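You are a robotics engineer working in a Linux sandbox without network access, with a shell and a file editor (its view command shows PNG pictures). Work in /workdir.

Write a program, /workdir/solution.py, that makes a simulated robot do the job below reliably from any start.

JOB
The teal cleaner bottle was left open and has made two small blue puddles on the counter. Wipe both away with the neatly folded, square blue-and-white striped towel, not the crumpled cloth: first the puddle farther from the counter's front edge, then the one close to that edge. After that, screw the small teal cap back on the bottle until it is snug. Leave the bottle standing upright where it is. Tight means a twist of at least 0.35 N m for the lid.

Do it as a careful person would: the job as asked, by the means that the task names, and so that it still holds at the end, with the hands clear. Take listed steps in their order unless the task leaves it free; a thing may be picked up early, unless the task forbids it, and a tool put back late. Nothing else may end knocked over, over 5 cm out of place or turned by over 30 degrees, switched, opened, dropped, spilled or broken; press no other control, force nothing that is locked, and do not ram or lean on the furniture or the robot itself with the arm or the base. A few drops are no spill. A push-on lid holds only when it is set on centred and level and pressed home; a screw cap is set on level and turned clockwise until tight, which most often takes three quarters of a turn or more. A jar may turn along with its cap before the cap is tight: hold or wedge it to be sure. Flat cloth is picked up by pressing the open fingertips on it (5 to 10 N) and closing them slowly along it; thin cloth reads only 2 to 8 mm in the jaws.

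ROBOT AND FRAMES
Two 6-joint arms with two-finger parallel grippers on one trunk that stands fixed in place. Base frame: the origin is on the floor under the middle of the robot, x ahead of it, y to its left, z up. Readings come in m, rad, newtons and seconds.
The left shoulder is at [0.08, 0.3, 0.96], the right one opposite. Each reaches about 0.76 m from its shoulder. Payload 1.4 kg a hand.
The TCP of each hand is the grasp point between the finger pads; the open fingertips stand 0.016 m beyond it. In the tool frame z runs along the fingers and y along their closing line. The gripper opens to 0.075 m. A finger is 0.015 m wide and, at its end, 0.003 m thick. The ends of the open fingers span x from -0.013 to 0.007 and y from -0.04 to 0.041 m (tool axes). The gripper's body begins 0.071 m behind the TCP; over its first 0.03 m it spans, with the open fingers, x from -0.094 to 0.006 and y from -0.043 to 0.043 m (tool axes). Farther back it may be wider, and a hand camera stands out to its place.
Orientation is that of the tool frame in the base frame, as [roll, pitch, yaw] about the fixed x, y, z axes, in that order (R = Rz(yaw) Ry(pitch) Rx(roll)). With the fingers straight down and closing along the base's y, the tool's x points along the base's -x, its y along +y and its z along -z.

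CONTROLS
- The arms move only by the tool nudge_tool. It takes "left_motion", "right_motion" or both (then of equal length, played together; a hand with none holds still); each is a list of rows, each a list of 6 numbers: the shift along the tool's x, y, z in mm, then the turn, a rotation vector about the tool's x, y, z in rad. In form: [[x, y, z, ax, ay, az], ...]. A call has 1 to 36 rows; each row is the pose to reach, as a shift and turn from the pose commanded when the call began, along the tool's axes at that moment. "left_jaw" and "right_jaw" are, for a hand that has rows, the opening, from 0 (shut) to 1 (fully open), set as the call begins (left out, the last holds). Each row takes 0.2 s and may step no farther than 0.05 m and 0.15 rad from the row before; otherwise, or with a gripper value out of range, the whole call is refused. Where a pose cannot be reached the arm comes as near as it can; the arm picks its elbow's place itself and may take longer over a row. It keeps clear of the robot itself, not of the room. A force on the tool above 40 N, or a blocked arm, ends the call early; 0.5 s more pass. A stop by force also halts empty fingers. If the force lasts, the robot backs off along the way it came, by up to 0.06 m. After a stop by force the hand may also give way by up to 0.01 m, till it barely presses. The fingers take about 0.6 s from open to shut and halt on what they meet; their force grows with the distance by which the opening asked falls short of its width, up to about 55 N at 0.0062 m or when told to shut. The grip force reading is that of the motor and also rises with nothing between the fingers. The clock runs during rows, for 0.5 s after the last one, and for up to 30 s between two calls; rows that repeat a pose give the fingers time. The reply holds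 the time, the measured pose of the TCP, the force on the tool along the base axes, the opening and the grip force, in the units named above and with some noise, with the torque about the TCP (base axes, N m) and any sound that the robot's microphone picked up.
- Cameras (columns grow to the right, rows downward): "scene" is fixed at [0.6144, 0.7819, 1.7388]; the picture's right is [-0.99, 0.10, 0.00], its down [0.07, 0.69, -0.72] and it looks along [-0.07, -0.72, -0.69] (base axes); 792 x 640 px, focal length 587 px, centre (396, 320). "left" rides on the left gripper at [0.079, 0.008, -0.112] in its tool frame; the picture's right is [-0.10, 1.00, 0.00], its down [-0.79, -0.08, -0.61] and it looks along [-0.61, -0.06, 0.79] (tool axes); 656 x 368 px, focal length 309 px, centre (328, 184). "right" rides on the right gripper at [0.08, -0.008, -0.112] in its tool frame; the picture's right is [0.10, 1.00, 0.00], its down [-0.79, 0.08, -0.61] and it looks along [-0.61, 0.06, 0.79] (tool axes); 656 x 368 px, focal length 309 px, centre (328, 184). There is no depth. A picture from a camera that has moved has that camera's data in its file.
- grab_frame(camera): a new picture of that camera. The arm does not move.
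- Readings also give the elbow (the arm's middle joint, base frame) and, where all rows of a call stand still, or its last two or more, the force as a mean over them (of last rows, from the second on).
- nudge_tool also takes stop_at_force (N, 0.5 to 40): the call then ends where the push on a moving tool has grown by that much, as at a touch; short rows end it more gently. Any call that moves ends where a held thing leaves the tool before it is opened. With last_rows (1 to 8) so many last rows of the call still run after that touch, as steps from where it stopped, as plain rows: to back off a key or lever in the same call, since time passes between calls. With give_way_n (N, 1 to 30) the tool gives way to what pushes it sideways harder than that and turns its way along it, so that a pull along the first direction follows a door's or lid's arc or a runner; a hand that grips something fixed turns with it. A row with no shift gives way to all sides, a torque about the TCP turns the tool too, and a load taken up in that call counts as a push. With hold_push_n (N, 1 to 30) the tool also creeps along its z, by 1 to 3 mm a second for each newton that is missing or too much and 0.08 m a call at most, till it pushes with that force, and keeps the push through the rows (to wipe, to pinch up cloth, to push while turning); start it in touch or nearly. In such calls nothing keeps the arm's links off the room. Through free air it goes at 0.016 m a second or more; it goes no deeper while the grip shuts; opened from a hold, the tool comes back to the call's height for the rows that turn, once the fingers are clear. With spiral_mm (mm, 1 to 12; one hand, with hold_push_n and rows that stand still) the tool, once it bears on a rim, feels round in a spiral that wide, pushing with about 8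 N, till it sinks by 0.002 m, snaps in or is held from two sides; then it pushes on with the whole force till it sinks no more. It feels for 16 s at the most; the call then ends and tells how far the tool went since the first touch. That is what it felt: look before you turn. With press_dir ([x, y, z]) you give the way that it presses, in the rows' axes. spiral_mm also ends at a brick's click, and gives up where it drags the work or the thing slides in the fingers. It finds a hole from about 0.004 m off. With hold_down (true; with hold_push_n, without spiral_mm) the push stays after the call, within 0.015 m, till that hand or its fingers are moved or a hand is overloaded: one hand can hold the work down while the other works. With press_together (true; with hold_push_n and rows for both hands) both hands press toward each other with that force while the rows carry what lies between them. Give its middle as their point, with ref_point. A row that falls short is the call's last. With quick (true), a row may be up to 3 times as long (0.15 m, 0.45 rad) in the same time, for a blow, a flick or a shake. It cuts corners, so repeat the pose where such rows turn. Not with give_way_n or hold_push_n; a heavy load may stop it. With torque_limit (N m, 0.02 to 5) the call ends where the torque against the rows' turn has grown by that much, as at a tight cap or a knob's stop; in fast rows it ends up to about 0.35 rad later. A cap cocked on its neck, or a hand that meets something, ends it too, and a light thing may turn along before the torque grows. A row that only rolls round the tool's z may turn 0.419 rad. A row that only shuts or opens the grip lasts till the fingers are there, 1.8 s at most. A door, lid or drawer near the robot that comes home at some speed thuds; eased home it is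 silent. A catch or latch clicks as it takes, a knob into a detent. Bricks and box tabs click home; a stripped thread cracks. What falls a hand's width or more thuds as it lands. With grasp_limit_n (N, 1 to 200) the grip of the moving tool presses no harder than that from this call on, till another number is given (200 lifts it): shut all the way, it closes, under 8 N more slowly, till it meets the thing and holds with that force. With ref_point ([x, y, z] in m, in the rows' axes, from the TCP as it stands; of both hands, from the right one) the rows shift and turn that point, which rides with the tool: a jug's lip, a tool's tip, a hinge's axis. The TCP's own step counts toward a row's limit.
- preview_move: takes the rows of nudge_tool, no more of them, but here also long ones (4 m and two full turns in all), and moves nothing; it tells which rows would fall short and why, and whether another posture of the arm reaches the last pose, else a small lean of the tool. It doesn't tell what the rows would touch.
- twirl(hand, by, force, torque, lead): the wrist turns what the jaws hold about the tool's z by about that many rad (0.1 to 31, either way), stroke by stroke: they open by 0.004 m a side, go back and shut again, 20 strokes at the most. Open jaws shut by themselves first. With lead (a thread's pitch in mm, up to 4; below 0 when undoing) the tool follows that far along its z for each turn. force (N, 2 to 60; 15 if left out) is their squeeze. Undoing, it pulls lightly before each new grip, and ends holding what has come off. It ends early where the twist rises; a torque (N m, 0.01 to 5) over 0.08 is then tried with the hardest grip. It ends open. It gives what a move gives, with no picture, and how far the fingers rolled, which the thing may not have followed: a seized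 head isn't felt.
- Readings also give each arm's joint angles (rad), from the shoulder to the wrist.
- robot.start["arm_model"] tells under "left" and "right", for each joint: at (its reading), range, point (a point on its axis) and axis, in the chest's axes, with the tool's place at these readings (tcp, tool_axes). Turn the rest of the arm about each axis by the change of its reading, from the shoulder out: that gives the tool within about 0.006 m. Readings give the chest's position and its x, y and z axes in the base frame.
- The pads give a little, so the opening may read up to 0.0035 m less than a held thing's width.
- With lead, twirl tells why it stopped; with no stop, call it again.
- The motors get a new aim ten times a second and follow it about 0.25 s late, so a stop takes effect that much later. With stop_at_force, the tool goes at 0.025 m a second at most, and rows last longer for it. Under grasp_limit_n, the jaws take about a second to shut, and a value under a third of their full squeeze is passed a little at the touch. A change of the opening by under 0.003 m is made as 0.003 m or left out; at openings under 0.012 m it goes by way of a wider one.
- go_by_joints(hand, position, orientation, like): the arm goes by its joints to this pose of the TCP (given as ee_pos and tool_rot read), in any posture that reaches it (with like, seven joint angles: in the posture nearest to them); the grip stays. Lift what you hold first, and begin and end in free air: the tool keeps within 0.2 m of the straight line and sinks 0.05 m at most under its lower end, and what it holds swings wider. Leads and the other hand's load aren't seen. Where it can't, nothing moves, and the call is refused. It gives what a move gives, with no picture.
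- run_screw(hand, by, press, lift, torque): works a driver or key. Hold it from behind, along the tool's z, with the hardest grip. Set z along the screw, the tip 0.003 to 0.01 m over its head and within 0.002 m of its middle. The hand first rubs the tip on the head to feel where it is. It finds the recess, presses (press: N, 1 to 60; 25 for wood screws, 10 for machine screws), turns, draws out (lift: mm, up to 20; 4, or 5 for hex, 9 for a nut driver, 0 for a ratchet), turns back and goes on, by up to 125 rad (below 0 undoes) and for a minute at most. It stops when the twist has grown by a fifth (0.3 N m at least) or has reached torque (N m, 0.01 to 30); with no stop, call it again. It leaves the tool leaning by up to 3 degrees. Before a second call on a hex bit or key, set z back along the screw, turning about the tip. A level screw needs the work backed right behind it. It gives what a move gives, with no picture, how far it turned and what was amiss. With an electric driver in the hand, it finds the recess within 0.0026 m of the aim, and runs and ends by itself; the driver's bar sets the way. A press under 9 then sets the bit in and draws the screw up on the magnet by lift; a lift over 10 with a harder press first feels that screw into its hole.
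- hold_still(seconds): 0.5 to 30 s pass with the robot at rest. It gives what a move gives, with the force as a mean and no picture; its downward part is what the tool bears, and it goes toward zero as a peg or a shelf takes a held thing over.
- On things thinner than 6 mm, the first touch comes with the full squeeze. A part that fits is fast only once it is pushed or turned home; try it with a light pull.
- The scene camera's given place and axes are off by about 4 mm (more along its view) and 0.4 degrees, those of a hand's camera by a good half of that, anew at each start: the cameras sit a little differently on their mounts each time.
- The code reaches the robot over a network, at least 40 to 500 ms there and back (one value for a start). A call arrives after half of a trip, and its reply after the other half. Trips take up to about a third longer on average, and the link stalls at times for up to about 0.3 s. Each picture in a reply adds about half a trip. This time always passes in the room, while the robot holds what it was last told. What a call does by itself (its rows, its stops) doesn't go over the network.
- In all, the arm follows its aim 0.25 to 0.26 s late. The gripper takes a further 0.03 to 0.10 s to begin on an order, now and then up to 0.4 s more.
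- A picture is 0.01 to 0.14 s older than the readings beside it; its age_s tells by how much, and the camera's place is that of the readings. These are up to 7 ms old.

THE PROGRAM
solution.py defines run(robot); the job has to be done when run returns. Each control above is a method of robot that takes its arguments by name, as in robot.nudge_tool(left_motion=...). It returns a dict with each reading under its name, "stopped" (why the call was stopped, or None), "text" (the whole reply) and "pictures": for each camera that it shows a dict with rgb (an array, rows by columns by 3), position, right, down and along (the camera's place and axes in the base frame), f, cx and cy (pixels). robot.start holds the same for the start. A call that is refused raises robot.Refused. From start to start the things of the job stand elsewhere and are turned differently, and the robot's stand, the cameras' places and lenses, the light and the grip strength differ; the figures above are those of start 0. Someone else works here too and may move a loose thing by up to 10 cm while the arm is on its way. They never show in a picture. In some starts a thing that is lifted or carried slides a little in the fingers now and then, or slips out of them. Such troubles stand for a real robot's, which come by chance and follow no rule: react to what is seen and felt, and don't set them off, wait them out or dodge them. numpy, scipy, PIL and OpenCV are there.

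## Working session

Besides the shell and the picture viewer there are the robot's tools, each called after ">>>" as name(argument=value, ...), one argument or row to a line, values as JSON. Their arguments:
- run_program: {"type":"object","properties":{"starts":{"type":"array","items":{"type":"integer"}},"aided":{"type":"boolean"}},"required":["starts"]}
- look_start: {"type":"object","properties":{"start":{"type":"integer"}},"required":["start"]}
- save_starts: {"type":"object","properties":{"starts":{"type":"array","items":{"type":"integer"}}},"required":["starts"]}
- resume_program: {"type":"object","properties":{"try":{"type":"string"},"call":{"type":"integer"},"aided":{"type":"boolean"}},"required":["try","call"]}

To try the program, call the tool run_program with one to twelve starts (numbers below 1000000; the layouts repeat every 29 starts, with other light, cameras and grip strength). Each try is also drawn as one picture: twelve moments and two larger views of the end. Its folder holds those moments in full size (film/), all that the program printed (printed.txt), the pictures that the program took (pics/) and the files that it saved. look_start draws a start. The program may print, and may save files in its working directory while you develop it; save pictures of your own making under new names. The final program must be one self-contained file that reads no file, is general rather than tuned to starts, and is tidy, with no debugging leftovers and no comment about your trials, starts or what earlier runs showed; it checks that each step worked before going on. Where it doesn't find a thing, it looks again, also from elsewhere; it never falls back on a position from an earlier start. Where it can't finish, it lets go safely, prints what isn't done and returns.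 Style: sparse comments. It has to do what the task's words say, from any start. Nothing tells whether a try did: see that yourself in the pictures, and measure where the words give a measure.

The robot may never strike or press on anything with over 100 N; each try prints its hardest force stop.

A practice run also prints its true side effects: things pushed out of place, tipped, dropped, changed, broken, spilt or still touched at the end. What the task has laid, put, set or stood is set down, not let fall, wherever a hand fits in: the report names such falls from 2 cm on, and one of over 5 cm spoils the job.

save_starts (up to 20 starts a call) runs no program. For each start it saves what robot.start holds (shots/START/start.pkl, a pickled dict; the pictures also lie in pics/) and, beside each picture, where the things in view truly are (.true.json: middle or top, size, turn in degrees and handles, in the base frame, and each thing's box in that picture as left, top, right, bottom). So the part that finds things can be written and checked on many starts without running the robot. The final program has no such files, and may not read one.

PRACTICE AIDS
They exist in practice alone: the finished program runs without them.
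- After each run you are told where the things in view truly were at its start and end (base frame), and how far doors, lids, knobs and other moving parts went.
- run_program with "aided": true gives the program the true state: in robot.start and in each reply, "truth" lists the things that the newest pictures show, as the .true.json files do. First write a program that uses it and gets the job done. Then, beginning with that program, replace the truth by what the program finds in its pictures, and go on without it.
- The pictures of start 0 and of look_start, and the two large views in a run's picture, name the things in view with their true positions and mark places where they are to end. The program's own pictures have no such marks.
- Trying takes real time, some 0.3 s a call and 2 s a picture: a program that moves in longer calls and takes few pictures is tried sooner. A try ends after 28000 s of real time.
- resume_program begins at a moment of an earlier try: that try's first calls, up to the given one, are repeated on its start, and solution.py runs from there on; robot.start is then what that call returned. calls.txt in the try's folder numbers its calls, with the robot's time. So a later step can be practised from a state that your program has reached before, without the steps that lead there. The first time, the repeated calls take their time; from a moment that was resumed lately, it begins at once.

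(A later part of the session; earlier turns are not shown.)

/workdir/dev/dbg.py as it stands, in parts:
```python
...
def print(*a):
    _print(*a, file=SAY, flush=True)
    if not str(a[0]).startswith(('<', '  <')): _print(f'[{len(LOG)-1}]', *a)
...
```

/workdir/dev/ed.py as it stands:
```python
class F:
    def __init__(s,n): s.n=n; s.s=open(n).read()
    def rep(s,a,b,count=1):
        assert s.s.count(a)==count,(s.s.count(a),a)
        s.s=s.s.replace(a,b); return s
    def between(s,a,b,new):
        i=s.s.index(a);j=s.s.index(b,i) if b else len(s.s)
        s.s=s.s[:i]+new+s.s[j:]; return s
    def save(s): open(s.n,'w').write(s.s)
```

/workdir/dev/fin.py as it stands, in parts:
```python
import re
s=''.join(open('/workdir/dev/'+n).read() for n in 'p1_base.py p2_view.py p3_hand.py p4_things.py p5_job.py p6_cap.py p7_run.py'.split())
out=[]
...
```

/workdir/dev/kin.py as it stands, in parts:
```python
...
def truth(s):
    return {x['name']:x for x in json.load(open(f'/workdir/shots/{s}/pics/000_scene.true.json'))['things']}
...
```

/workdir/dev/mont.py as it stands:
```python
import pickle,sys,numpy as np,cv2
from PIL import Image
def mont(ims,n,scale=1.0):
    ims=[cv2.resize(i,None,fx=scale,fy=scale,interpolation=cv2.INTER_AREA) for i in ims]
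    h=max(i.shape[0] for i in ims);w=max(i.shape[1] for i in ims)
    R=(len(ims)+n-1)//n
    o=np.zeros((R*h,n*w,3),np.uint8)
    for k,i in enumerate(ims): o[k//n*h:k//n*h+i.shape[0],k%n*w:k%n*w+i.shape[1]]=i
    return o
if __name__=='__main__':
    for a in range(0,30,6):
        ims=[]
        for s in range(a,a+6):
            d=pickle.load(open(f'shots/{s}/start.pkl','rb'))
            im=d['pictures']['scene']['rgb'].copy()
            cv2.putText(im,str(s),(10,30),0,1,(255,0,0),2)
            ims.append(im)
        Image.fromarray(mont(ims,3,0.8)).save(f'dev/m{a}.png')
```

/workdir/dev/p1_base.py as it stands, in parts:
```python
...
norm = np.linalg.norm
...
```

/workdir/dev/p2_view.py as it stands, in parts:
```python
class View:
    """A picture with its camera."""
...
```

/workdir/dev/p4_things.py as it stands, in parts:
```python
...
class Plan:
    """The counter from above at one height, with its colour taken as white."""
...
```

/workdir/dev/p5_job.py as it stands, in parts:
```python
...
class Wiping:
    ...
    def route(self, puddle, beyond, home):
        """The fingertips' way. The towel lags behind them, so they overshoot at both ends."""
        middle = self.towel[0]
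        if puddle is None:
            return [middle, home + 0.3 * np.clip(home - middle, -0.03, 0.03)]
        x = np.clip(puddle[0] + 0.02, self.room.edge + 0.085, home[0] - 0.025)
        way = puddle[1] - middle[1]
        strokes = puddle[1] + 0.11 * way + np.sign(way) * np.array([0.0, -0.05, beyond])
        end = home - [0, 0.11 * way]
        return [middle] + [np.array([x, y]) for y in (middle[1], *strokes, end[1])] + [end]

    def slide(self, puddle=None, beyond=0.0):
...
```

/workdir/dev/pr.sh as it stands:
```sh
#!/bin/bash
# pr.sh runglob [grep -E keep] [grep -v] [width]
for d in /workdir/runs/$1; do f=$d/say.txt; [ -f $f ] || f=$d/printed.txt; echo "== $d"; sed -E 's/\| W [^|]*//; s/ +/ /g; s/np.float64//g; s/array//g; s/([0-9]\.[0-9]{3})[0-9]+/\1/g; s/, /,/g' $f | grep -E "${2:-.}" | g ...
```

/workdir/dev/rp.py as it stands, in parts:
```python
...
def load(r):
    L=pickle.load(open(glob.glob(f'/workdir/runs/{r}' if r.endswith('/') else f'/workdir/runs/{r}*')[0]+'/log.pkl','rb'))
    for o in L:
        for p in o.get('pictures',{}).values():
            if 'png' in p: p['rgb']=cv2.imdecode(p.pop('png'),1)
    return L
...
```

View /workdir/dev/v.png

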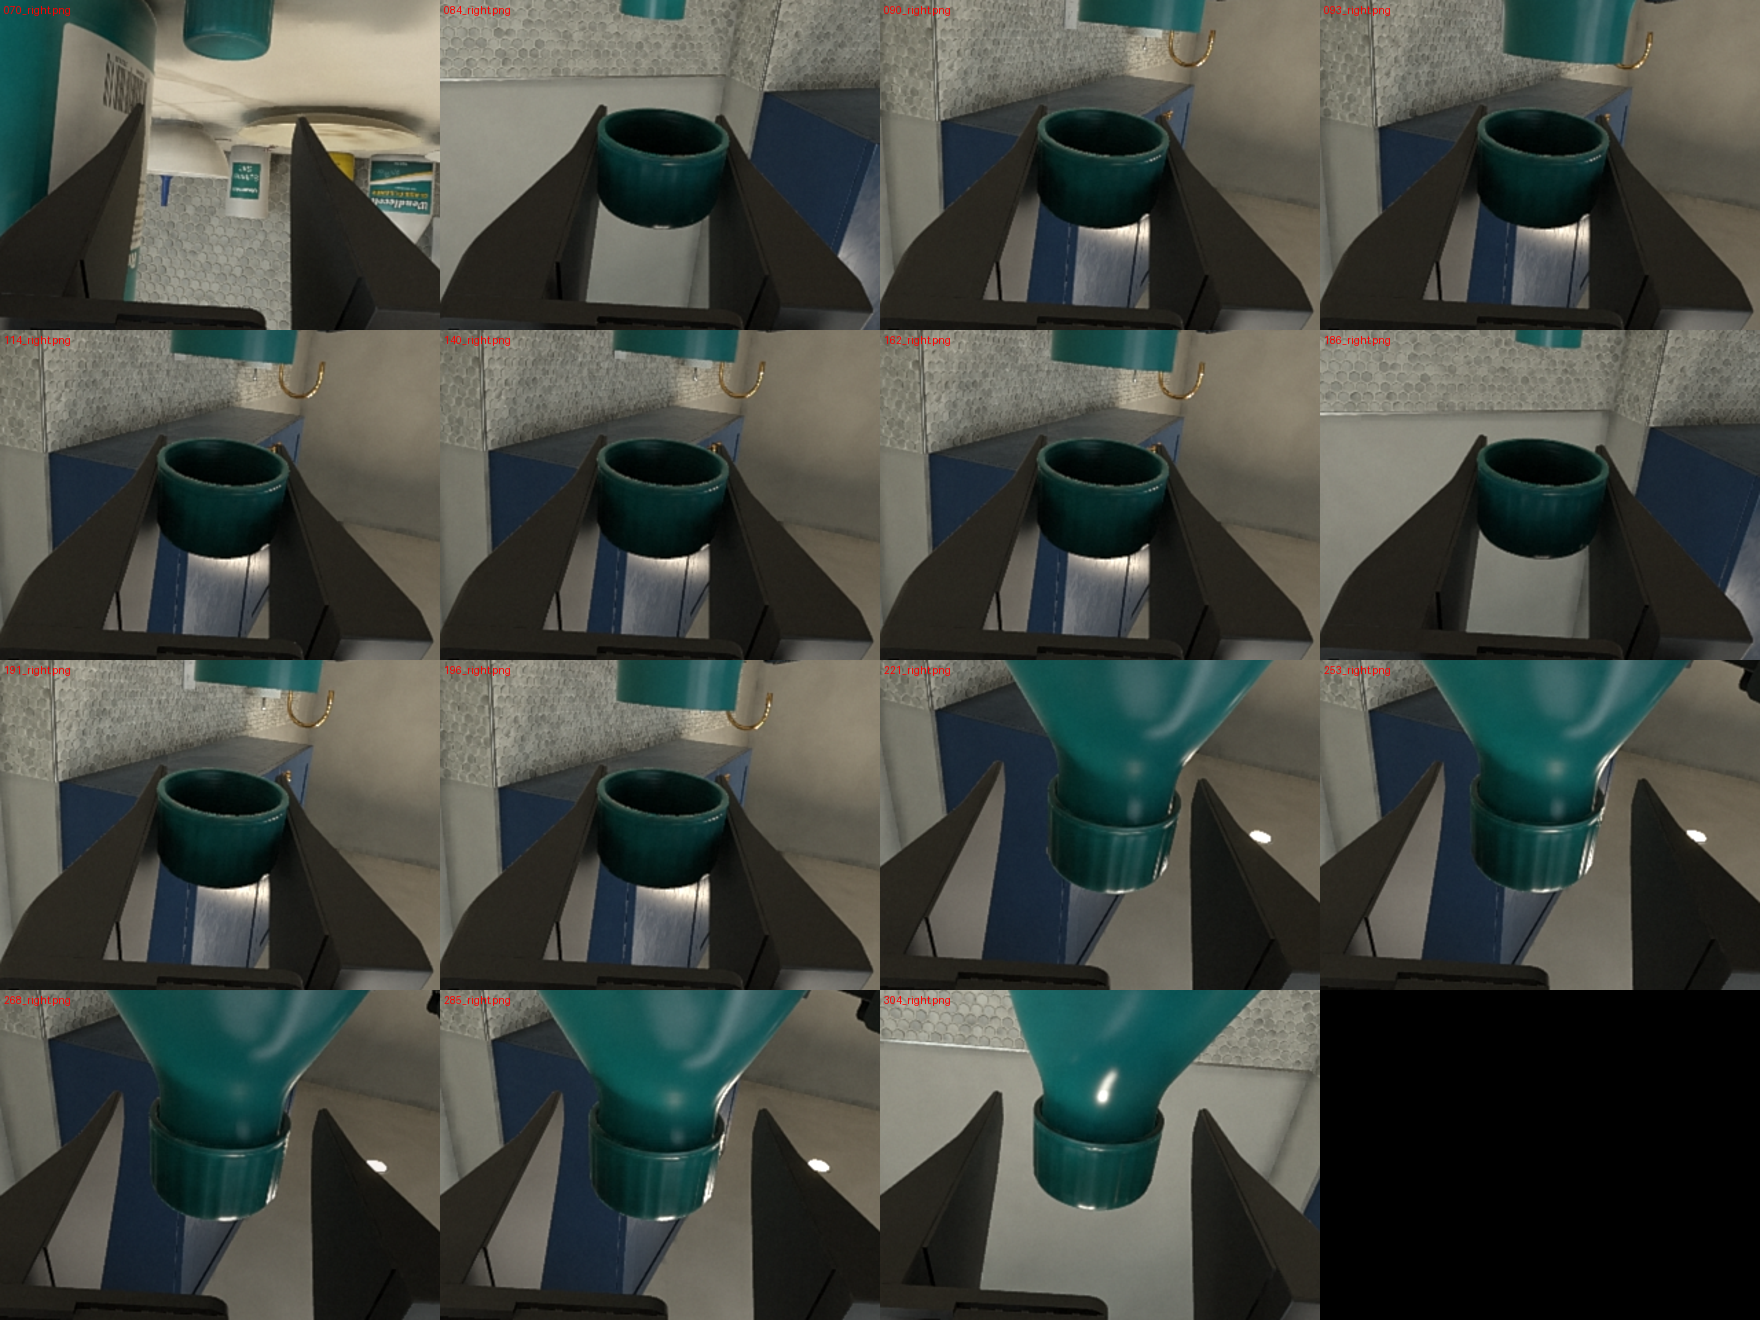

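View /workdir/dev/v1.png

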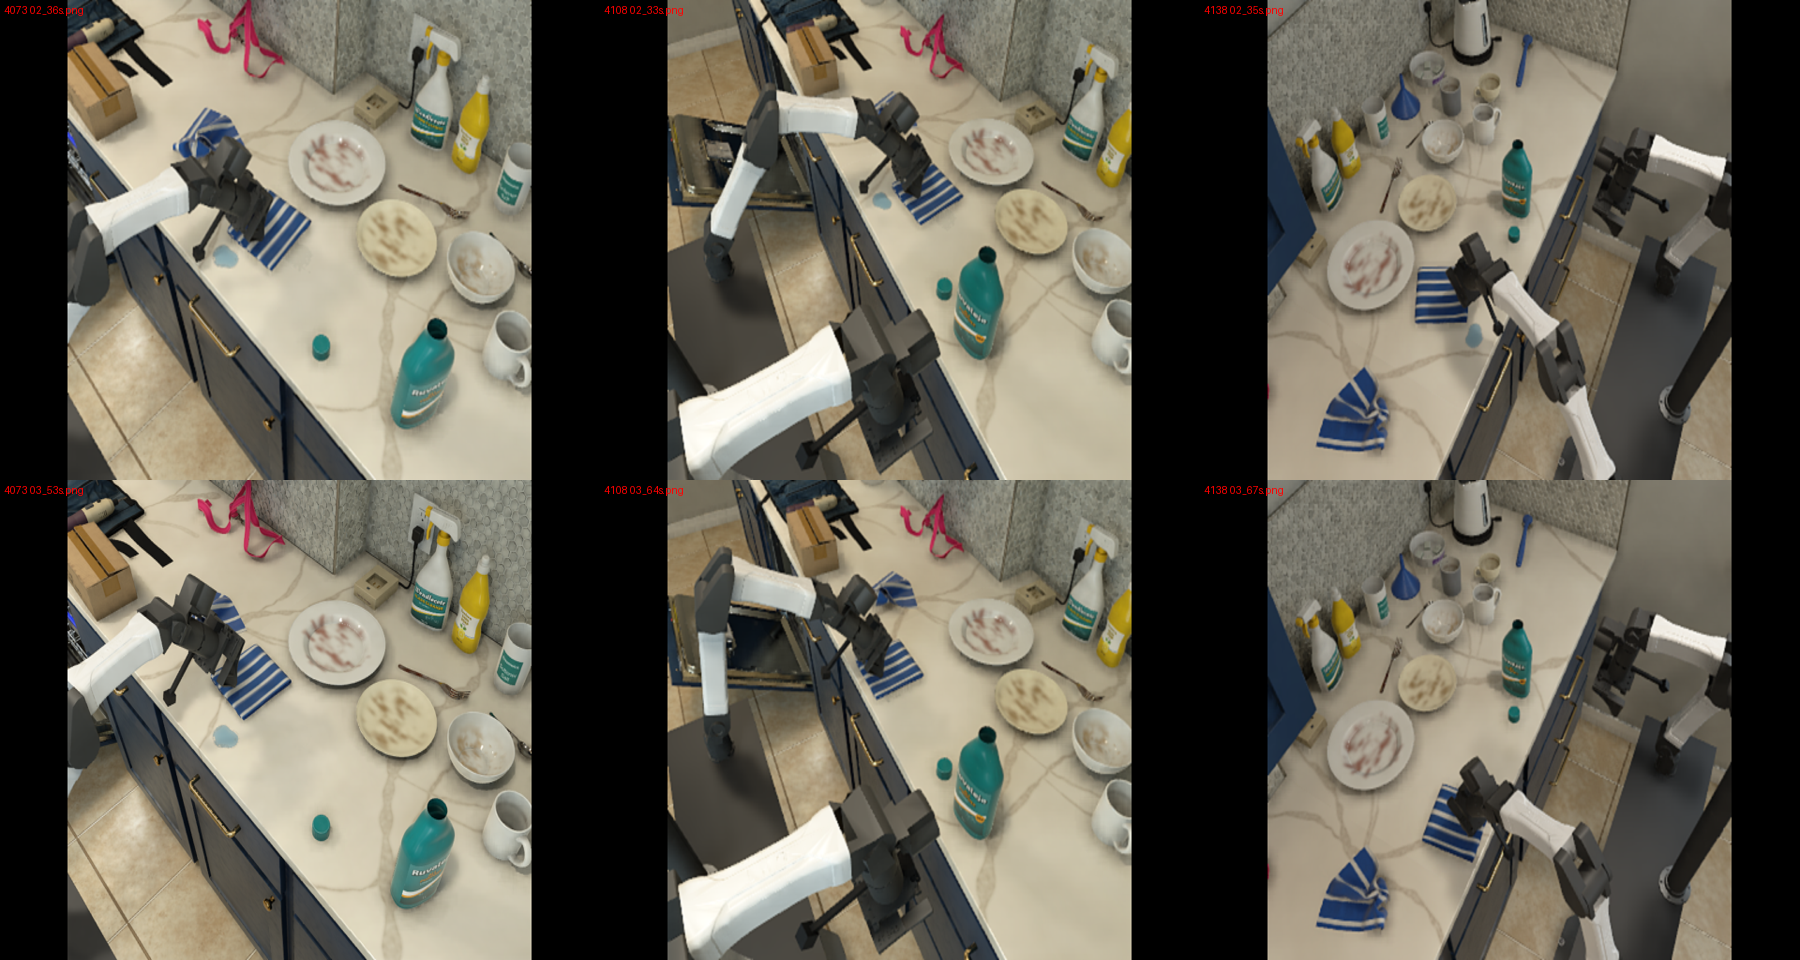

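```bash
cd /workdir/dev; cat rp.py | head -40; cat > t33.py <<'E'
import sys,json,re,os
from rp import *
from kin import truth
def V(p):
    d=json.load(open(p[:-3]+'json'));d['rgb']=np.array(Image.open(p).convert('RGB'));return View(d)
for run in sys.argv[1:]:
  for d in sorted(glob.glob(f'/workdir/runs/{run}_*')):
    s=int(d.split('start')[-1])
    T=truth(s%29) if 'folded tea towel' in truth(s%29) else truth(s%29+29)
    w=np.array(T['folded tea towel']['centre'][:2])
    sc=[p for p in sorted(glob.glob(d+'/pics/*.png')) if p.endswith('scene.png')][1:11]
    out=[]
    for p in sc:
        pl=Plan(V(p)); near=norm(pl.points[...,:2]-(w+[-.15,-.06]),axis=-1)<.055
        m=(pl.blue>0.09)&(pl.g>0.74*pl.b)&(pl.b>0.45)&near
        out.append(f"{p.split('/')[-1][:3]}:{m.sum()*.04:.0f}")
    print(run,s,s%29,' '.join(out))
E
python3 t33.py 028 048 049
```

```text
# replay helper: views with corrected camera from a log
import pickle,sys,glob,time
from PIL import Image
exec(open('/workdir/dev/p1_base.py').read()+open('/workdir/dev/p2_view.py').read()+open('/workdir/dev/p3_hand.py').read()+open('/workdir/dev/p4_things.py').read())
from mont import mont
np.set_printoptions(precision=4,suppress=True,linewidth=200)
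def load(r):
    L=pickle.load(open(glob.glob(f'/workdir/runs/{r}' if r.endswith('/') else f'/workdir/runs/{r}*')[0]+'/log.pkl','rb'))
    for o in L:
        for p in o.get('pictures',{}).values():
            if 'png' in p: p['rgb']=cv2.imdecode(p.pop('png'),1)
    return L
class FL:
    def __init__(s,r): s.reading=r
def views(L,side,offsets=None,model=None):
    link=FL(model or L[0]);h=Hand(link,side)
    if offsets is not None: h.offsets=rad(np.array(offsets,float))
    for i,o in enumerate(L):
        if side+'_ee_pos' in o: link.reading=o
        if side in o.get('pictures',{}): yield i,h,h.look(o['pictures'][side])
def draw(v,uvs,S=4,W=80):
    c=np.vstack(uvs).mean(0).astype(int);im=np.pad(v.rgb,((W*2,W*2),(W*2,W*2),(0,0)))[c[1]+W:c[1]+3*W,c[0]+W:c[0]+3*W]
    im=cv2.resize((255*(im/255)**0.7).astype(np.uint8),None,fx=S,fy=S,interpolation=cv2.INTER_CUBIC)
    for uv in uvs:
        for p in uv: cv2.circle(im,tuple(np.round((p-c+W+0.5)*S-0.5).astype(int).tolist()),1,(255,0,0),-1)
    return im
028 1015 0 006:17 007:17 008:17 009:17 012:17 014:12 034:17 036:19 057:0 059:0
028 1103 1 006:19 007:19 008:19 009:19 012:19 014:19 034:19 036:19 057:0 059:0
028 1206 17 006:16 007:16 008:16 009:16 012:9 014:0 035:12 037:1 057:0 059:0
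028 1311 6 006:17 007:17 008:17 009:17 012:17 014:17 033:17 035:17 055:0 057:0
028 1420 28 006:18 007:18 008:18 009:18 012:19 014:19 033:19 035:19 055:0 057:0
028 1533 25 006:17 007:17 008:17 009:17 012:18 014:18 035:17 037:18 057:0 059:0
028 1647 23 006:17 007:17 008:17 009:17 012:17 014:0 035:17 037:1 059:0 061:0
028 1752 12 006:16 007:16 008:16 009:16 012:16 014:17 034:16 036:17 056:0 058:0
028 1868 12 006:16 007:16 008:16 009:16 012:16 014:17 033:16 035:21 055:0 057:0
028 1979 7 006:17 007:17 008:17 009:17 012:17 014:17 033:17 035:17 055:0 057:0
028 2081 22 006:17 007:17 008:17 009:17 012:17 014:18 033:17 035:18 054:0 056:0
028 2194 19 006:16 007:16 008:16 009:16 012:16 014:17 034:17 036:17 056:0 058:0
048 100 13 006:16 007:16 008:16 009:16 012:16 014:16 017:16 026:5 032:20 039:20
048 128 12 006:16 007:16 008:16 009:16 012:16 014:16 017:16 026:0 032:16 039:16
048 13 13 006:16 007:16 008:16 009:16 012:17 014:13 017:17 026:22 032:21 039:23
048 157 12 006:16 007:17 008:17 009:17 012:16 014:17 017:17 026:18 032:18 039:18
048 173 28 006:19 007:18 008:18 009:19 012:19 014:19 017:19 026:19 032:19 039:19
048 20 20 006:16 007:16 008:16 009:16 012:17 014:11 017:17 026:18 032:22 039:17
048 217 14 006:16 007:16 008:16 009:16 012:16 014:16 017:16 026:10 032:16 039:16
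048 2903 3 006:18 007:18 008:18 012:18 016:18 019:18 021:19 024:19 033:19 039:19
048 2904 4 006:18 007:18 008:18 009:18 012:18 014:18 017:18 026:18 032:18 039:18
048 3049 4 006:17 007:17 008:17 009:17 012:17 014:17 017:18 026:4 032:18 039:17
048 3122 19 006:17 007:17 008:17 009:17 012:17 014:17 017:17 026:17 032:20 039:20
048 49 20 006:17 007:17 008:17 009:17 012:17 014:17 017:17 026:11 032:22 039:22
049 4073 13 006:17 007:17 008:17 009:17 012:17 014:17 036:23 038:23 060:0 062:0
049 4108 19 006:17 007:17 008:17 009:17 012:17 014:17 037:22 039:22 061:0 063:0
049 4138 20 006:17 007:17 008:17 009:17 012:15 014:0 036:17 038:0 061:0 063:0
049 4150 3 006:19 007:19 008:19 009:19 012:18 014:19 037:18 039:19 061:3 063:4
049 4184 8 006:18 007:18 008:18 009:18 012:18 014:18 037:18 039:18 060:0 062:0
049 4205 0 006:12 007:12 008:12 009:12 012:12 014:17 037:12 039:19 061:0 063:0
049 4239 5 006:17 007:17 008:17 009:17 012:17 014:18 037:17 039:18 061:0 063:0
049 4274 11 006:17 007:17 008:17 009:17 012:17 014:17 036:18 038:18 059:0 061:0
049 4308 16 005:17 006:17 007:17 008:17 011:17 013:17 035:17 037:17 059:0 061:0
049 4343 22 006:17 007:17 008:17 009:17 012:17 014:17 036:17 038:17 060:0 062:0
049 4375 25 006:17 007:17 008:17 009:17 012:17 014:17 037:17 039:17 062:0 064:0
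049 4406 27 006:17 007:17 008:17 009:17 012:17 014:17 036:17 038:17 060:0 062:0
```

```bash
cd /workdir/dev; cat dbg.py | head -120; grep -n "say(" p6_cap.py | cut -c1-200; cat e13.py; cat sw.sh
```

```text
# ---- development wrapper ----
import pickle, traceback, time
np.set_printoptions(precision=4, suppress=True, linewidth=200)
LOG = []
SAY = open('say.txt', 'w')
_print = print
def print(*a):
    _print(*a, file=SAY, flush=True)
    if not str(a[0]).startswith(('<', '  <')): _print(f'[{len(LOG)-1}]', *a)
class Spy:
    def __init__(s, robot):
        s._r = robot; s.start = robot.start; s.Refused = robot.Refused; LOG.append(robot.start)
    def __getattr__(s, name):
        def f(**k):
            o = getattr(s._r, name)(**k); o2 = dict(o); o2['call'] = (name, k); LOG.append(o2)
            if o.get('stopped'): print(f'  <{len(LOG)-1}> STOP', o['stopped'])
            for l in o['text'].split('\n'):
                if l and not l.startswith(('left_', 'right_', 'time', 'chest', 'taken', 'stopped', 'stops so', 'truth')) and 'joints allow' not in l: print(f'  <{len(LOG)-1}> TEXT', l[:200])
            return o
        return f
def TR(name):
    for o in LOG[::-1]:
        for x in o.get('truth', []):
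            if x['name'] == name: return x
def say(*a):
    s = ''
    if 'truth' in LOG[-1]:
        b, c = TR('cleaner bottle'), TR('lid')
        w = TR('folded tea towel')
        s = f"| W {w['centre'][:2]} {w['yaw']} | B {b['centre']} {b['yaw']} {b['tilt']} C {c['centre']} {c['yaw']} {c['tilt']}"
    print(f'<{len(LOG)-1}>', *a, s)
_run = run
def run(robot):
    try: _run(Spy(robot))
    finally:
        for o in LOG:
            for p in o.get('pictures', {}).values():
                if o is not LOG[0]: p['png'] = cv2.imencode('.png', p.pop('rgb'))[1]
        pickle.dump(LOG, open('log.pkl', 'wb'))
80:        say('inspect', bottle, share, edge, room.edge)
87:        say('close look', place, place - cap)
93:        say('bottle now', room.bottle)
104:        say('grasp', chosen.side, np.degrees([yaw, pitch]), opening)
111:        say('close look', place)
121:        say('at cap', (hand.pose()[0] - p) * 1e3)
124:        say('gripped', hand.get('grip_width'))
157:            say('cap', cap, self.room.bottle)
221:        say('sight', neck, 'held', self.held * 1e3, np.degrees(rotvec(self.slant)).round(1), np.degrees(fit[3:]).round(1), round(share, 2), (fit[:3] - neck) * 1e3)
233:            say('  hook', (centre - neck) @ rot(UP * self.yaw) * 1e3, round((centre - p - R @ self.held)[2] * 1e3))
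248:        say('seated', (self.centre() - self.top) * 1e3)
270:            say('dip', np.degrees([self.dip, self.yaw - radial]))
306:            say('bottle', fit[0], None if fit[0] is None else np.degrees(fit[0][3]), fit[1])
342:        say('regrip', top, self.top)
360:            say('rise', rise * 1e3)
422:        say('lifted', lift, (self.centre()[2] - floor) * 1e3, followed)
437:            hand.look(); say('  carry', (self.centre()[2] - floor) * 1e3, lift)
467:                say('into reach', self.way_into_reach())
479:            say('engaged', np.degrees([stroke, self.engaged]), (self.centre() - self.top) * 1e3)
491:            say('left sees', fit, share)
502:        say('left grip', width, (holder.pose()[0] - self.hold_pose(bottle, yaw)[0]) * 1e3)
525:                self.hand.look(); say('  twist', round(np.degrees(self.yaw)), twists, round(np.degrees(yaw_of(self.hand.pose()[1]) - self.yaw), 1))
551:            say('back', self.way_home()[0] * 1e3, np.degrees(self.way_home()[1]))


def run(robot):
    room = Room(robot)
    w = Wiping(room)
    drag = w.drag

    def mark(tag):
        room.scene()
        t = TR('folded tea towel')
        p, R = w.hand.pose()
        tip = p + R @ FINGERTIP
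        say(tag, 'tip-towel', ((tip[:2] - t['centre'][:2]) * 1e3).round(), 'z', round((tip[2] - COUNTER) * 1e3, 1))

    def watched(poses, q):
        k = int(np.argmin([p[1] for p, _ in poses]))
        mark('start')
        if 0 < k < len(poses) - 1:
            q = drag(poses[:k + 1], q)
            mark('end of stroke')
            poses = poses[k:]
        q = drag(poses, q)
        mark('home')
        return q

    w.drag = watched
    room.survey()
    w.finish()
    w.back_off()
    room.scene(); say('end')
for d in ../runs/$1; do echo; echo == $d; grep -E "> (start|end of|home|hold|wet|puddles)|Trouble" $d/say.txt | sed -E "s/\| B.*//; s/ +/ /g; s/array//g" | awk '/puddles/{sub(/\| W.*/,""); printf "%s",$0; next} /hold/{printf "\n%s %s ", $3,$4; next} /wet/{printf " WET %.2f %.2f", $3,$4; next} {sub(/.*tip-towel/,""); sub(/\| W /,""); printf "%s;", $0}'; done; echo
```

```bash
cd /workdir/dev; cp p5_job.py p5_049.txt; cat > /tmp/e.py <<'E'
from ed import F
F('p5_job.py').rep('''        end = home - [0, 0.11 * way]
        return [middle] + [np.array([x, y]) for y in (middle[1], *strokes, end[1])] + [end]
''','''        bend = np.array([home[0], middle[1] + 0.6 * way])  # keeps the towel off the other puddle
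        return [middle, bend, *(np.array([x, y]) for y in strokes), bend, home - [0, 0.11 * way]]
''').save()
E
PYTHONPATH=. python3 /tmp/e.py; grep -n -A12 "def route" p5_job.py; ./mk.sh p4_things.py p5_job.py p6_cap.py p7_run.py noskip.py dbg.py
```

```text
178:    def route(self, puddle, beyond, home):
179-        """The fingertips' way. The towel lags behind them, so they overshoot at both ends."""
180-        middle = self.towel[0]
181-        if puddle is None:
182-            return [middle, home + 0.3 * np.clip(home - middle, -0.03, 0.03)]
183-        x = np.clip(puddle[0] + 0.02, self.room.edge + 0.085, home[0] - 0.025)
184-        way = puddle[1] - middle[1]
185-        strokes = puddle[1] + 0.11 * way + np.sign(way) * np.array([0.0, -0.05, beyond])
186-        bend = np.array([home[0], middle[1] + 0.6 * way])  # keeps the towel off the other puddle
187-        return [middle, bend, *(np.array([x, y]) for y in strokes), bend, home - [0, 0.11 * way]]
188-
189-    def slide(self, puddle=None, beyond=0.0):
190-        """Takes the towel to and fro over the puddle, if one is given, and back to its place."""
```

>>> run_program(
  starts=[4205,4073,4108,4138,49,13,3122,4150],
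  aided=true,
)

```text
start 4205: the program ran to its end; ended at 290 s after 209 calls; force stops 0; side effects: none; picture: runs/050_start4205/film.png
truly, at the start (base frame, m): folded tea towel middle [0.68, 0.35, 0.922], turned -90.0 degrees; cleaner bottle middle [0.537, -0.099, 1.038], turned 0.0 degrees; lid middle [0.55, -0.03, 0.926], turned -90.0 degrees; utensil drawer middle [0.688, 0.278, 0.727], slid to 0.0 (shut 0.0, open 0.42); towel drawer middle [0.687, -0.39, 0.725], slid to 0.0 (shut 0.0, open 0.42); dish cloth middle [0.702, 0.582, 0.927], its own corners [[0.622, 0.619, 0.915], [0.635, 0.56, 0.916], [0.769, 0.48, 0.915], [0.778, 0.689, 0.915]], 53% lying open
truly, at the end (base frame, m): folded tea towel middle [0.699, 0.348, 0.922], turned -93.0 degrees; cleaner bottle middle [0.529, -0.096, 1.038], turned -4.0 degrees; lid middle [0.529, -0.096, 1.154], turned 87.0 degrees
truly, parts that move: utensil drawer slides from 0 (shut) to 420 (open) mm: 0 at the start, 0 to 0 on the way, 0 at the end; towel drawer slides from 0 (shut) to 420 (open) mm: 0 at the start, 0 to 0 on the way, 0 at the end
[209] Both puddles are wiped and the cap is tight.

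start 4073: the program ran to its end; ended at 329 s after 233 calls; force stops 0; side effects: none; picture: runs/050_start4073/film.png
truly, at the start (base frame, m): folded tea towel middle [0.73, 0.35, 0.922], turned -90.0 degrees; cleaner bottle middle [0.66, -0.236, 1.038], turned -20.0 degrees; lid middle [0.6, -0.03, 0.926], turned -90.0 degrees; utensil drawer middle [0.738, 0.278, 0.727], slid to 0.0 (shut 0.0, open 0.42); towel drawer middle [0.737, -0.39, 0.725], slid to 0.0 (shut 0.0, open 0.42)
truly, at the end (base frame, m): folded tea towel middle [0.73, 0.346, 0.922], turned -88.0 degrees; cleaner bottle middle [0.658, -0.24, 1.038], turned -18.0 degrees; lid middle [0.658, -0.24, 1.154], turned 30.0 degrees
truly, parts that move: utensil drawer slides from 0 (shut) to 420 (open) mm: 0 at the start, 0 to 0 on the way, 0 at the end; towel drawer slides from 0 (shut) to 420 (open) mm: 0 at the start, 0 to 0 on the way, 0 at the end
[233] Both puddles are wiped and the cap is tight.

start 4108: the program ran to its end; ended at 360 s after 234 calls; force stops 0; side effects: none; picture: runs/050_start4108/film.png
truly, at the start (base frame, m): folded tea towel middle [0.68, 0.3, 0.922], turned -90.0 degrees; cleaner bottle middle [0.55, -0.199, 1.038], turned -82.0 degrees; lid middle [0.55, -0.08, 0.926], turned -90.0 degrees; utensil drawer middle [0.688, 0.228, 0.727], slid to 0.0 (shut 0.0, open 0.42); towel drawer middle [0.687, -0.44, 0.725], slid to 0.0 (shut 0.0, open 0.42); dish cloth middle [0.702, 0.532, 0.927], its own corners [[0.622, 0.569, 0.915], [0.635, 0.51, 0.916], [0.769, 0.43, 0.915], [0.778, 0.639, 0.915]], 53% lying open; mug middle [0.805, -0.38, 0.961], turned -120.0 degrees
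truly, at the end (base frame, m): folded tea towel middle [0.693, 0.296, 0.922], turned -99.0 degrees; cleaner bottle middle [0.553, -0.196, 1.038], turned -85.0 degrees; lid middle [0.553, -0.196, 1.154], turned 53.0 degrees
truly, parts that move: utensil drawer slides from 0 (shut) to 420 (open) mm: 0 at the start, 0 to 0 on the way, 0 at the end; towel drawer slides from 0 (shut) to 420 (open) mm: 0 at the start, 0 to 0 on the way, 0 at the end
[234] Both puddles are wiped and the cap is tight.

start 4138: the program ran to its end; ended at 597 s after 336 calls; force stops 0; side effects: none; picture: runs/050_start4138/film.png
truly, at the start (base frame, m): folded tea towel middle [0.68, 0.2, 0.922], turned -90.0 degrees; cleaner bottle middle [0.587, -0.272, 1.038], turned 175.0 degrees; lid middle [0.55, -0.18, 0.926], turned -90.0 degrees; dish cloth middle [0.702, 0.432, 0.927], its own corners [[0.622, 0.469, 0.915], [0.635, 0.41, 0.916], [0.769, 0.33, 0.915], [0.778, 0.539, 0.915]], 53% lying open; utensil drawer middle [0.688, 0.128, 0.727], slid to 0.0 (shut 0.0, open 0.42)
truly, at the end (base frame, m): folded tea towel middle [0.686, 0.186, 0.922], turned -93.0 degrees; cleaner bottle middle [0.588, -0.274, 1.038], turned 172.0 degrees; lid middle [0.588, -0.274, 1.154], turned 50.0 degrees
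truly, parts that move: utensil drawer slides from 0 (shut) to 420 (open) mm: 0 at the start, 0 to 0 on the way, 0 at the end; towel drawer slides from 0 (shut) to 420 (open) mm: 0 at the start, 0 to 0 on the way, 0 at the end
[129] Trouble: the thread had not caught yet.
[336] Both puddles are wiped and the cap is tight.

start 49: the program ran to its end; ended at 348 s after 254 calls; force stops 0; side effects: none; picture: runs/050_start49/film.png
truly, at the start (base frame, m): folded tea towel middle [0.68, 0.2, 0.922], turned -90.0 degrees; cleaner bottle middle [0.587, -0.272, 1.038], turned 175.0 degrees; lid middle [0.55, -0.18, 0.926], turned -90.0 degrees; dish cloth middle [0.702, 0.432, 0.927], its own corners [[0.622, 0.469, 0.915], [0.635, 0.41, 0.916], [0.769, 0.33, 0.915], [0.778, 0.539, 0.915]], 53% lying open; utensil drawer middle [0.688, 0.128, 0.727], slid to 0.0 (shut 0.0, open 0.42)
truly, at the end (base frame, m): folded tea towel middle [0.684, 0.204, 0.922], turned -93.0 degrees; cleaner bottle middle [0.58, -0.271, 1.038], turned 177.0 degrees; lid middle [0.58, -0.271, 1.154], turned 55.0 degrees
truly, parts that move: utensil drawer slides from 0 (shut) to 420 (open) mm: 0 at the start, 0 to 0 on the way, 0 at the end; towel drawer slides from 0 (shut) to 420 (open) mm: 0 at the start, 0 to 0 on the way, 0 at the end
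[254] Both puddles are wiped and the cap is tight.

start 13: the program ran to its end; ended at 460 s after 298 calls; force stops 0; side effects: none; picture: runs/050_start13/film.png
truly, at the start (base frame, m): folded tea towel middle [0.73, 0.35, 0.922], turned -90.0 degrees; cleaner bottle middle [0.66, -0.236, 1.038], turned -20.0 degrees; lid middle [0.6, -0.03, 0.926], turned -90.0 degrees; utensil drawer middle [0.738, 0.278, 0.727], slid to 0.0 (shut 0.0, open 0.42); towel drawer middle [0.737, -0.39, 0.725], slid to 0.0 (shut 0.0, open 0.42)
truly, at the end (base frame, m): folded tea towel middle [0.734, 0.354, 0.922], turned -88.0 degrees; cleaner bottle middle [0.648, -0.237, 1.038], turned -24.0 degrees; lid middle [0.648, -0.237, 1.154], turned 30.0 degrees
truly, parts that move: utensil drawer slides from 0 (shut) to 420 (open) mm: 0 at the start, 0 to 0 on the way, 0 at the end; towel drawer slides from 0 (shut) to 420 (open) mm: 0 at the start, 0 to 0 on the way, 0 at the end
[236] Trouble: the bottle slipped out of the fingers.
[260] Trouble: the bottle slipped out of the fingers.
[298] Both puddles are wiped and the cap is tight.

start 3122: the program ran to its end; ended at 404 s after 213 calls; force stops 0; side effects: none; picture: runs/050_start3122/film.png
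truly, at the start (base frame, m): folded tea towel middle [0.68, 0.3, 0.922], turned -90.0 degrees; cleaner bottle middle [0.55, -0.199, 1.038], turned -82.0 degrees; lid middle [0.55, -0.08, 0.926], turned -90.0 degrees; utensil drawer middle [0.688, 0.228, 0.727], slid to 0.0 (shut 0.0, open 0.42); towel drawer middle [0.687, -0.44, 0.725], slid to 0.0 (shut 0.0, open 0.42); dish cloth middle [0.702, 0.532, 0.927], its own corners [[0.622, 0.569, 0.915], [0.635, 0.51, 0.916], [0.769, 0.43, 0.915], [0.778, 0.639, 0.915]], 53% lying open; mug middle [0.805, -0.38, 0.961], turned -120.0 degrees
truly, at the end (base frame, m): folded tea towel middle [0.684, 0.292, 0.922], turned -94.0 degrees; cleaner bottle middle [0.547, -0.2, 1.038], turned -86.0 degrees; lid middle [0.547, -0.2, 1.154], turned 57.0 degrees
truly, parts that move: utensil drawer slides from 0 (shut) to 420 (open) mm: 0 at the start, 0 to 0 on the way, 0 at the end; towel drawer slides from 0 (shut) to 420 (open) mm: 0 at the start, 0 to 0 on the way, 0 at the end
[213] Both puddles are wiped and the cap is tight.

start 4150: the program ran to its end; ended at 290 s after 215 calls; force stops 0; side effects: none; picture: runs/050_start4150/film.png
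truly, at the start (base frame, m): folded tea towel middle [0.53, 0.25, 0.922], turned -90.0 degrees; cleaner bottle middle [0.532, -0.206, 1.038], turned -30.0 degrees; dish cloth middle [0.552, 0.482, 0.927], its own corners [[0.472, 0.519, 0.915], [0.485, 0.46, 0.916], [0.619, 0.38, 0.915], [0.628, 0.589, 0.915]], 53% lying open; lid middle [0.4, -0.13, 0.926], turned -90.0 degrees; utensil drawer middle [0.538, 0.178, 0.727], slid to 0.0 (shut 0.0, open 0.42); towel drawer middle [0.537, -0.49, 0.725], slid to 0.0 (shut 0.0, open 0.42); mug middle [0.655, -0.43, 0.961], turned -120.0 degrees
truly, at the end (base frame, m): folded tea towel middle [0.531, 0.235, 0.922], turned -84.0 degrees; cleaner bottle middle [0.53, -0.205, 1.038], turned -31.0 degrees; lid middle [0.53, -0.205, 1.154], turned 56.0 degrees; dish cloth middle [0.552, 0.482, 0.927], its own corners [[0.472, 0.519, 0.915], [0.485, 0.46, 0.916], [0.619, 0.38, 0.915], [0.628, 0.589, 0.915]], 53% lying open; utensil drawer middle [0.538, 0.178, 0.727], slid to 0.0 (shut 0.0, open 0.42); mug middle [0.655, -0.43, 0.961], turned -120.0 degrees
truly, parts that move: utensil drawer slides from 0 (shut) to 420 (open) mm: 0 at the start, 0 to 0 on the way, 0 at the end; towel drawer slides from 0 (shut) to 420 (open) mm: 0 at the start, 0 to 0 on the way, 0 at the end
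[215] Both puddles are wiped and the cap is tight.
```

```bash
cd /workdir/dev; python3 t33.py 050; ./pr.sh '050_start4205' 'sight|hook|seated|dip' '' 210; ./pr.sh '050_start4138' 'sight|seated|engaged|lifted|Trouble|twist|rise|back|into reach|left grip' '' 190; grep -h "> wet" ../runs/050_*/say.txt | cut -c1-90; python3 chk2.py 050 0 8
```

```text
050 13 13 006:16 007:16 008:16 009:16 012:17 014:14 035:20 037:16 058:0 060:0
050 3122 19 006:17 007:17 008:17 009:17 012:17 014:17 036:17 038:17 059:0 061:0
050 4073 13 006:17 007:17 008:17 009:17 012:17 014:17 036:21 038:21 059:0 061:0
050 4108 19 006:17 007:17 008:17 009:17 012:17 014:17 035:19 037:19 058:0 060:0
050 4138 20 006:17 007:17 008:17 009:17 012:15 014:0 035:15 037:0 058:0 060:0
050 4150 3 006:19 007:19 008:19 009:19 012:18 014:19 036:18 038:19 058:0 060:0
050 4205 0 006:12 007:12 008:12 009:12 012:12 014:16 035:12 037:19 058:0 060:0
050 49 20 006:17 007:17 008:17 009:17 012:17 014:17 036:17 038:17 059:0 061:0
== /workdir/runs/050_start4205
<69> sight [ 0.542 -0.095 1.151] held [-2.971 -1.150 -3.361] [ 0. 10.7 0.3] [0.5 0.3] 0.95 [-110.949 -41.302 31.879] | B [0.537,-0.099,1.038] 0.0 0 C [0.43,-0.139,1.18] -49.0 1
<71> dip [ 7. 43.372] | B [0.537,-0.099,1.038] 0.0 0 C [0.538,-0.098,1.196] -49.0 1
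<74> sight [ 0.535 -0.094 1.149] held [-2.776 -0.579 -3.877] [ 0. 11.3 0.2] [2.6 6. ] 1.0 [ 6.312 0.783 43.879] | B [0.537,-0.099,1.038] 0.0 0 C [0.543,-0.098,1.191] -6.0 8
<77> sight [ 0.534 -0.093 1.149] held [-2.805 -0.327 -3.982] [ 0. 11.2 0.3] [3.1 6.1] 0.96 [ 3.158 1.037 36.131] | B [0.537,-0.099,1.038] 0.0 0 C [0.54,-0.098,1.183] -6.0 8
<78> hook [ 3.843 0.466 35.536] -6 | B [0.537,-0.099,1.038] 0.0 0 C [0.538,-0.095,1.182] -6.0 8
<79> hook [ 4.402 0.673 32.433] -5 | B [0.537,-0.099,1.038] 0.0 0 C [0.538,-0.095,1.179] -6.0 8
<80> hook [ 3.801 1.082 28.748] -5 | B [0.537,-0.099,1.038] 0.0 0 C [0.538,-0.095,1.176] -6.0 8
<81> hook [ 3.836 -0.291 26.818] -4 | B [0.537,-0.099,1.038] 1.0 0 C [0.539,-0.094,1.173] -6.0 8
<82> hook [ 4.542 0.060 26.055] -1 | B [0.537,-0.099,1.038] 1.0 0 C [0.539,-0.094,1.173] -6.0 8
<83> hook [ 4.382 -0.101 25.907 ] 2 | B [0.537,-0.099,1.038] 1.0 0 C [0.539,-0.094,1.173] -6.0 7
<84> hook [ 3.581 -0.521 25.970] 4 | B [0.537,-0.099,1.038] 1.0 0 C [0.539,-0.094,1.173] -6.0 7
<85> hook [ 2.263 -0.212 26.040] 5 | B [0.537,-0.099,1.038] 1.0 0 C [0.538,-0.095,1.173] -6.0 7
<86> hook [ 0.646 0.315 26.134 ] 7 | B [0.536,-0.099,1.038] 1.0 1 C [0.536,-0.096,1.173] -6.0 7
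<87> hook [-1.587 0.463 26.136] 9 | B [0.536,-0.1,1.038] 1.0 1 C [0.535,-0.097,1.173] -6.0 6
<88> hook [-2.202 0.172 18.325] 2 | B [0.536,-0.1,1.038] 1.0 0 C [0.535,-0.099,1.166] -6.0 7
<89> seated [ 0.568 -0.316 0.556 ] | B [0.536,-0.099,1.038] 0.0 0 C [0.537,-0.099,1.157] -7.0 0
== /workdir/runs/050_start4138
<69> sight [ 0.585 -0.278 1.152] held [-2.585 0.464 -5.869] [ 0. 10.7 0.3] [ 0.3 -0. ] 0.96 [-104.207 -2.161 24.180] | B [0.587,-0.272,1.038] 175.0 0 C [0.485,-0.275,1.172] -88.0 1
<77> sight [ 0.582 -0.277 1.151] held [-2.795 0.999 -5.732] [ 0. 10.9 0.1] [4.9 4.7] 0.98 [ 5.448 0.755 38.528] | B [0.587,-0.272,1.038] 175.0 0 C [0.593,-0.271,1.185] -45.0 8
<89> seated [ 0.262 -0.129 -0.086] | B [0.587,-0.272,1.038] 174.0 1 C [0.588,-0.273,1.157] -45.0 1
<92> engaged [87.886 42.036] [-0.651 2.954 -0.299] | B [0.585,-0.27,1.038] 126.0 0 C [0.586,-0.269,1.156] -131.0 1
<104> engaged [88. 75.438] [-0.841 1.268 -0.552] | B [0.581,-0.27,1.039] 111.0 1 C [0.583,-0.268,1.156] 144.0 1
<120> engaged [ 88. 134.608] [-1.731 0.882 -1.037] | B [0.576,-0.272,1.038] 96.0 1 C [0.578,-0.272,1.155] 59.0 1
<120> into reach (([-0.033,0.037,0. ]),(0.571)) | B [0.576,-0.272,1.038] 96.0 1 C [0.578,-0.272,1.155] 59.0 1
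<128> lifted 4.5 9.365 0.937 | B [0.578,-0.274,1.046] 95.0 1 C [0.579,-0.272,1.162] 58.0 1
Trouble: the thread had not caught yet.
<137> rise 23.0 | B [0.571,-0.277,1.038] 96.0 0 C [0.571,-0.277,1.155] 59.0 0
<139> rise 24.0 | B [0.571,-0.277,1.038] 96.0 0 C [0.571,-0.277,1.155] 59.0 0
<150> engaged [42.410 32.315] [-2.572 -2.364 0.000] | B [0.568,-0.28,1.038] 84.0 0 C [0.568,-0.28,1.154] 16.0 0
<163> engaged [88. 66.918] [-0.503 3.992 -2.039 ] | B [0.568,-0.277,1.038] 32.0 0 C [0.567,-0.277,1.154] -71.0 0
<175> engaged [88. 70.190] [-0.097 1.385 0.396] | B [0.568,-0.275,1.038] -53.0 0 C [0.568,-0.275,1.154] -157.0 0
<184> engaged [88. 73.034] [-2.211 3.624 2.302] | B [0.565,-0.269,1.038] -139.0 0 C [0.565,-0.269,1.154] 117.0 0
<194> engaged [88. 72.891] [-1.905 -0.247 2.265] | B [0.566,-0.271,1.038] 134.0 0 C [0.566,-0.272,1.154] 30.0 0
<205> engaged [88. 78.788] [0.852 5.196 0.349] | B [0.567,-0.262,1.038] 48.0 0 C [0.567,-0.263,1.154] -57.0 0
<215> engaged [88. 76.791] [-0.247 4.395 1.044 ] | B [0.566,-0.255,1.038] -37.0 0 C [0.566,-0.255,1.154] -142.0 0
<225> engaged [88. 85.293] [0.336 4.339 0.212] | B [0.568,-0.25,1.038] -122.0 0 C [0.568,-0.25,1.154] 133.0 0
<236> engaged [88. 80.611] [0.181 0.090 0.157] | B [0.569,-0.251,1.038] 151.0 0 C [0.569,-0.251,1.154] 46.0 0
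<245> engaged [88. 86.262] [-1.538 2.907 -0.545] | B [0.566,-0.246,1.038] 65.0 0 C [0.566,-0.246,1.154] -41.0 0
<255> engaged [88. 85.583] [-0.519 5.894 -1.175] | B [0.566,-0.237,1.038] -20.0 0 C [0.566,-0.237,1.154] -126.0 0
<265> engaged [37.131 90.993] [1.034 3.372 1.919] | B [0.567,-0.232,1.038] -56.0 0 C [0.567,-0.232,1.154] -162.0 0
<281> left grip 0.059 [ 1.840 -2.183 6.388] | B [0.568,-0.232,1.038] -56.0 0 C [0.568,-0.232,1.154] -162.0 0
<283> twist 42 [0.44 0.36] 1.3 | B [0.567,-0.232,1.038] -57.0 0 C [0.567,-0.232,1.154] -169.0 0
<285> twist 39 [0.45 0.31] 1.7 | B [0.567,-0.232,1.038] -57.0 0 C [0.567,-0.232,1.154] -172.0 0
<287> twist 36 [0.49 0.44] 1.3 | B [0.567,-0.233,1.038] -57.0 0 C [0.567,-0.233,1.154] -175.0 0
<289> twist 34 [0.57 0.42] 1.9 | B [0.567,-0.232,1.038] -57.0 0 C [0.567,-0.232,1.154] -177.0 0
<291> twist 31 [0.76 0.55] 2.1 | B [0.567,-0.232,1.038] -57.0 0 C [0.567,-0.232,1.154] -180.0 0
<296> back [ 20.941 -39.940 0. ] -132.001 | B [0.567,-0.233,1.038] -58.0 0 C [0.568,-0.233,1.154] -180.0 0
<314> back [ 29.927 -43.248 0. ] -0.189 | B [0.559,-0.231,1.038] 173.0 0 C [0.559,-0.231,1.154] 51.0 0
<322> lifted 4.5 8.619 1.019 | B [0.56,-0.232,1.045] 172.0 1 C [0.561,-0.23,1.16] 50.0 1
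<330> back [-1.472 -0.268 0. ] 2.143 | B [0.59,-0.273,1.038] 172.0 1 C [0.591,-0.272,1.154] 50.0 1
<30> wet 0.0 0.0 | W [0.725, 0.338] -98.0 | B [0.66, -0.236, 1.038] -20.0 0 C [0.6, -0.03,
<48> wet 0.0 0.0 | W [0.713, 0.333] -87.0 | B [0.66, -0.236, 1.038] -20.0 0 C [0.6, -0.03,
<30> wet 0.0 0.0 | W [0.688, 0.293] -102.0 | B [0.55, -0.199, 1.038] -82.0 0 C [0.55, -0.0
<48> wet 0.0 0.0 | W [0.684, 0.292] -94.0 | B [0.55, -0.199, 1.038] -82.0 0 C [0.55, -0.08
<30> wet 0.0 0.0 | W [0.723, 0.347] -95.0 | B [0.66, -0.236, 1.038] -20.0 0 C [0.6, -0.03,
<48> wet 0.0 0.0 | W [0.73, 0.346] -88.0 | B [0.66, -0.236, 1.038] -20.0 0 C [0.6, -0.03, 
<30> wet 0.0 0.0 | W [0.685, 0.288] -97.0 | B [0.55, -0.199, 1.038] -82.0 0 C [0.55, -0.08
<48> wet 0.0 0.0 | W [0.693, 0.296] -99.0 | B [0.55, -0.199, 1.038] -82.0 0 C [0.55, -0.08
<30> wet 0.0 0.0 | W [0.689, 0.22] -87.0 | B [0.587, -0.272, 1.038] 175.0 0 C [0.55, -0.18
<48> wet 0.0 0.0 | W [0.686, 0.186] -93.0 | B [0.587, -0.272, 1.038] 175.0 0 C [0.55, -0.1
<30> wet 0.0 0.0 | W [0.536, 0.241] -86.0 | B [0.532, -0.206, 1.038] -30.0 0 C [0.4, -0.13
<48> wet 0.0 0.0 | W [0.531, 0.235] -84.0 | B [0.532, -0.206, 1.038] -30.0 0 C [0.4, -0.13
<30> wet 0.0 0.0 | W [0.691, 0.342] -94.0 | B [0.537, -0.099, 1.038] 0.0 0 C [0.55, -0.03,
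<48> wet 0.0 0.0 | W [0.699, 0.348] -93.0 | B [0.537, -0.099, 1.038] 0.0 0 C [0.55, -0.03,
<30> wet 0.0 0.0 | W [0.681, 0.204] -93.0 | B [0.587, -0.272, 1.038] 175.0 0 C [0.55, -0.1
<48> wet 0.0 0.0 | W [0.696, 0.193] -97.0 | B [0.587, -0.272, 1.038] 175.0 0 C [0.55, -0.1
```

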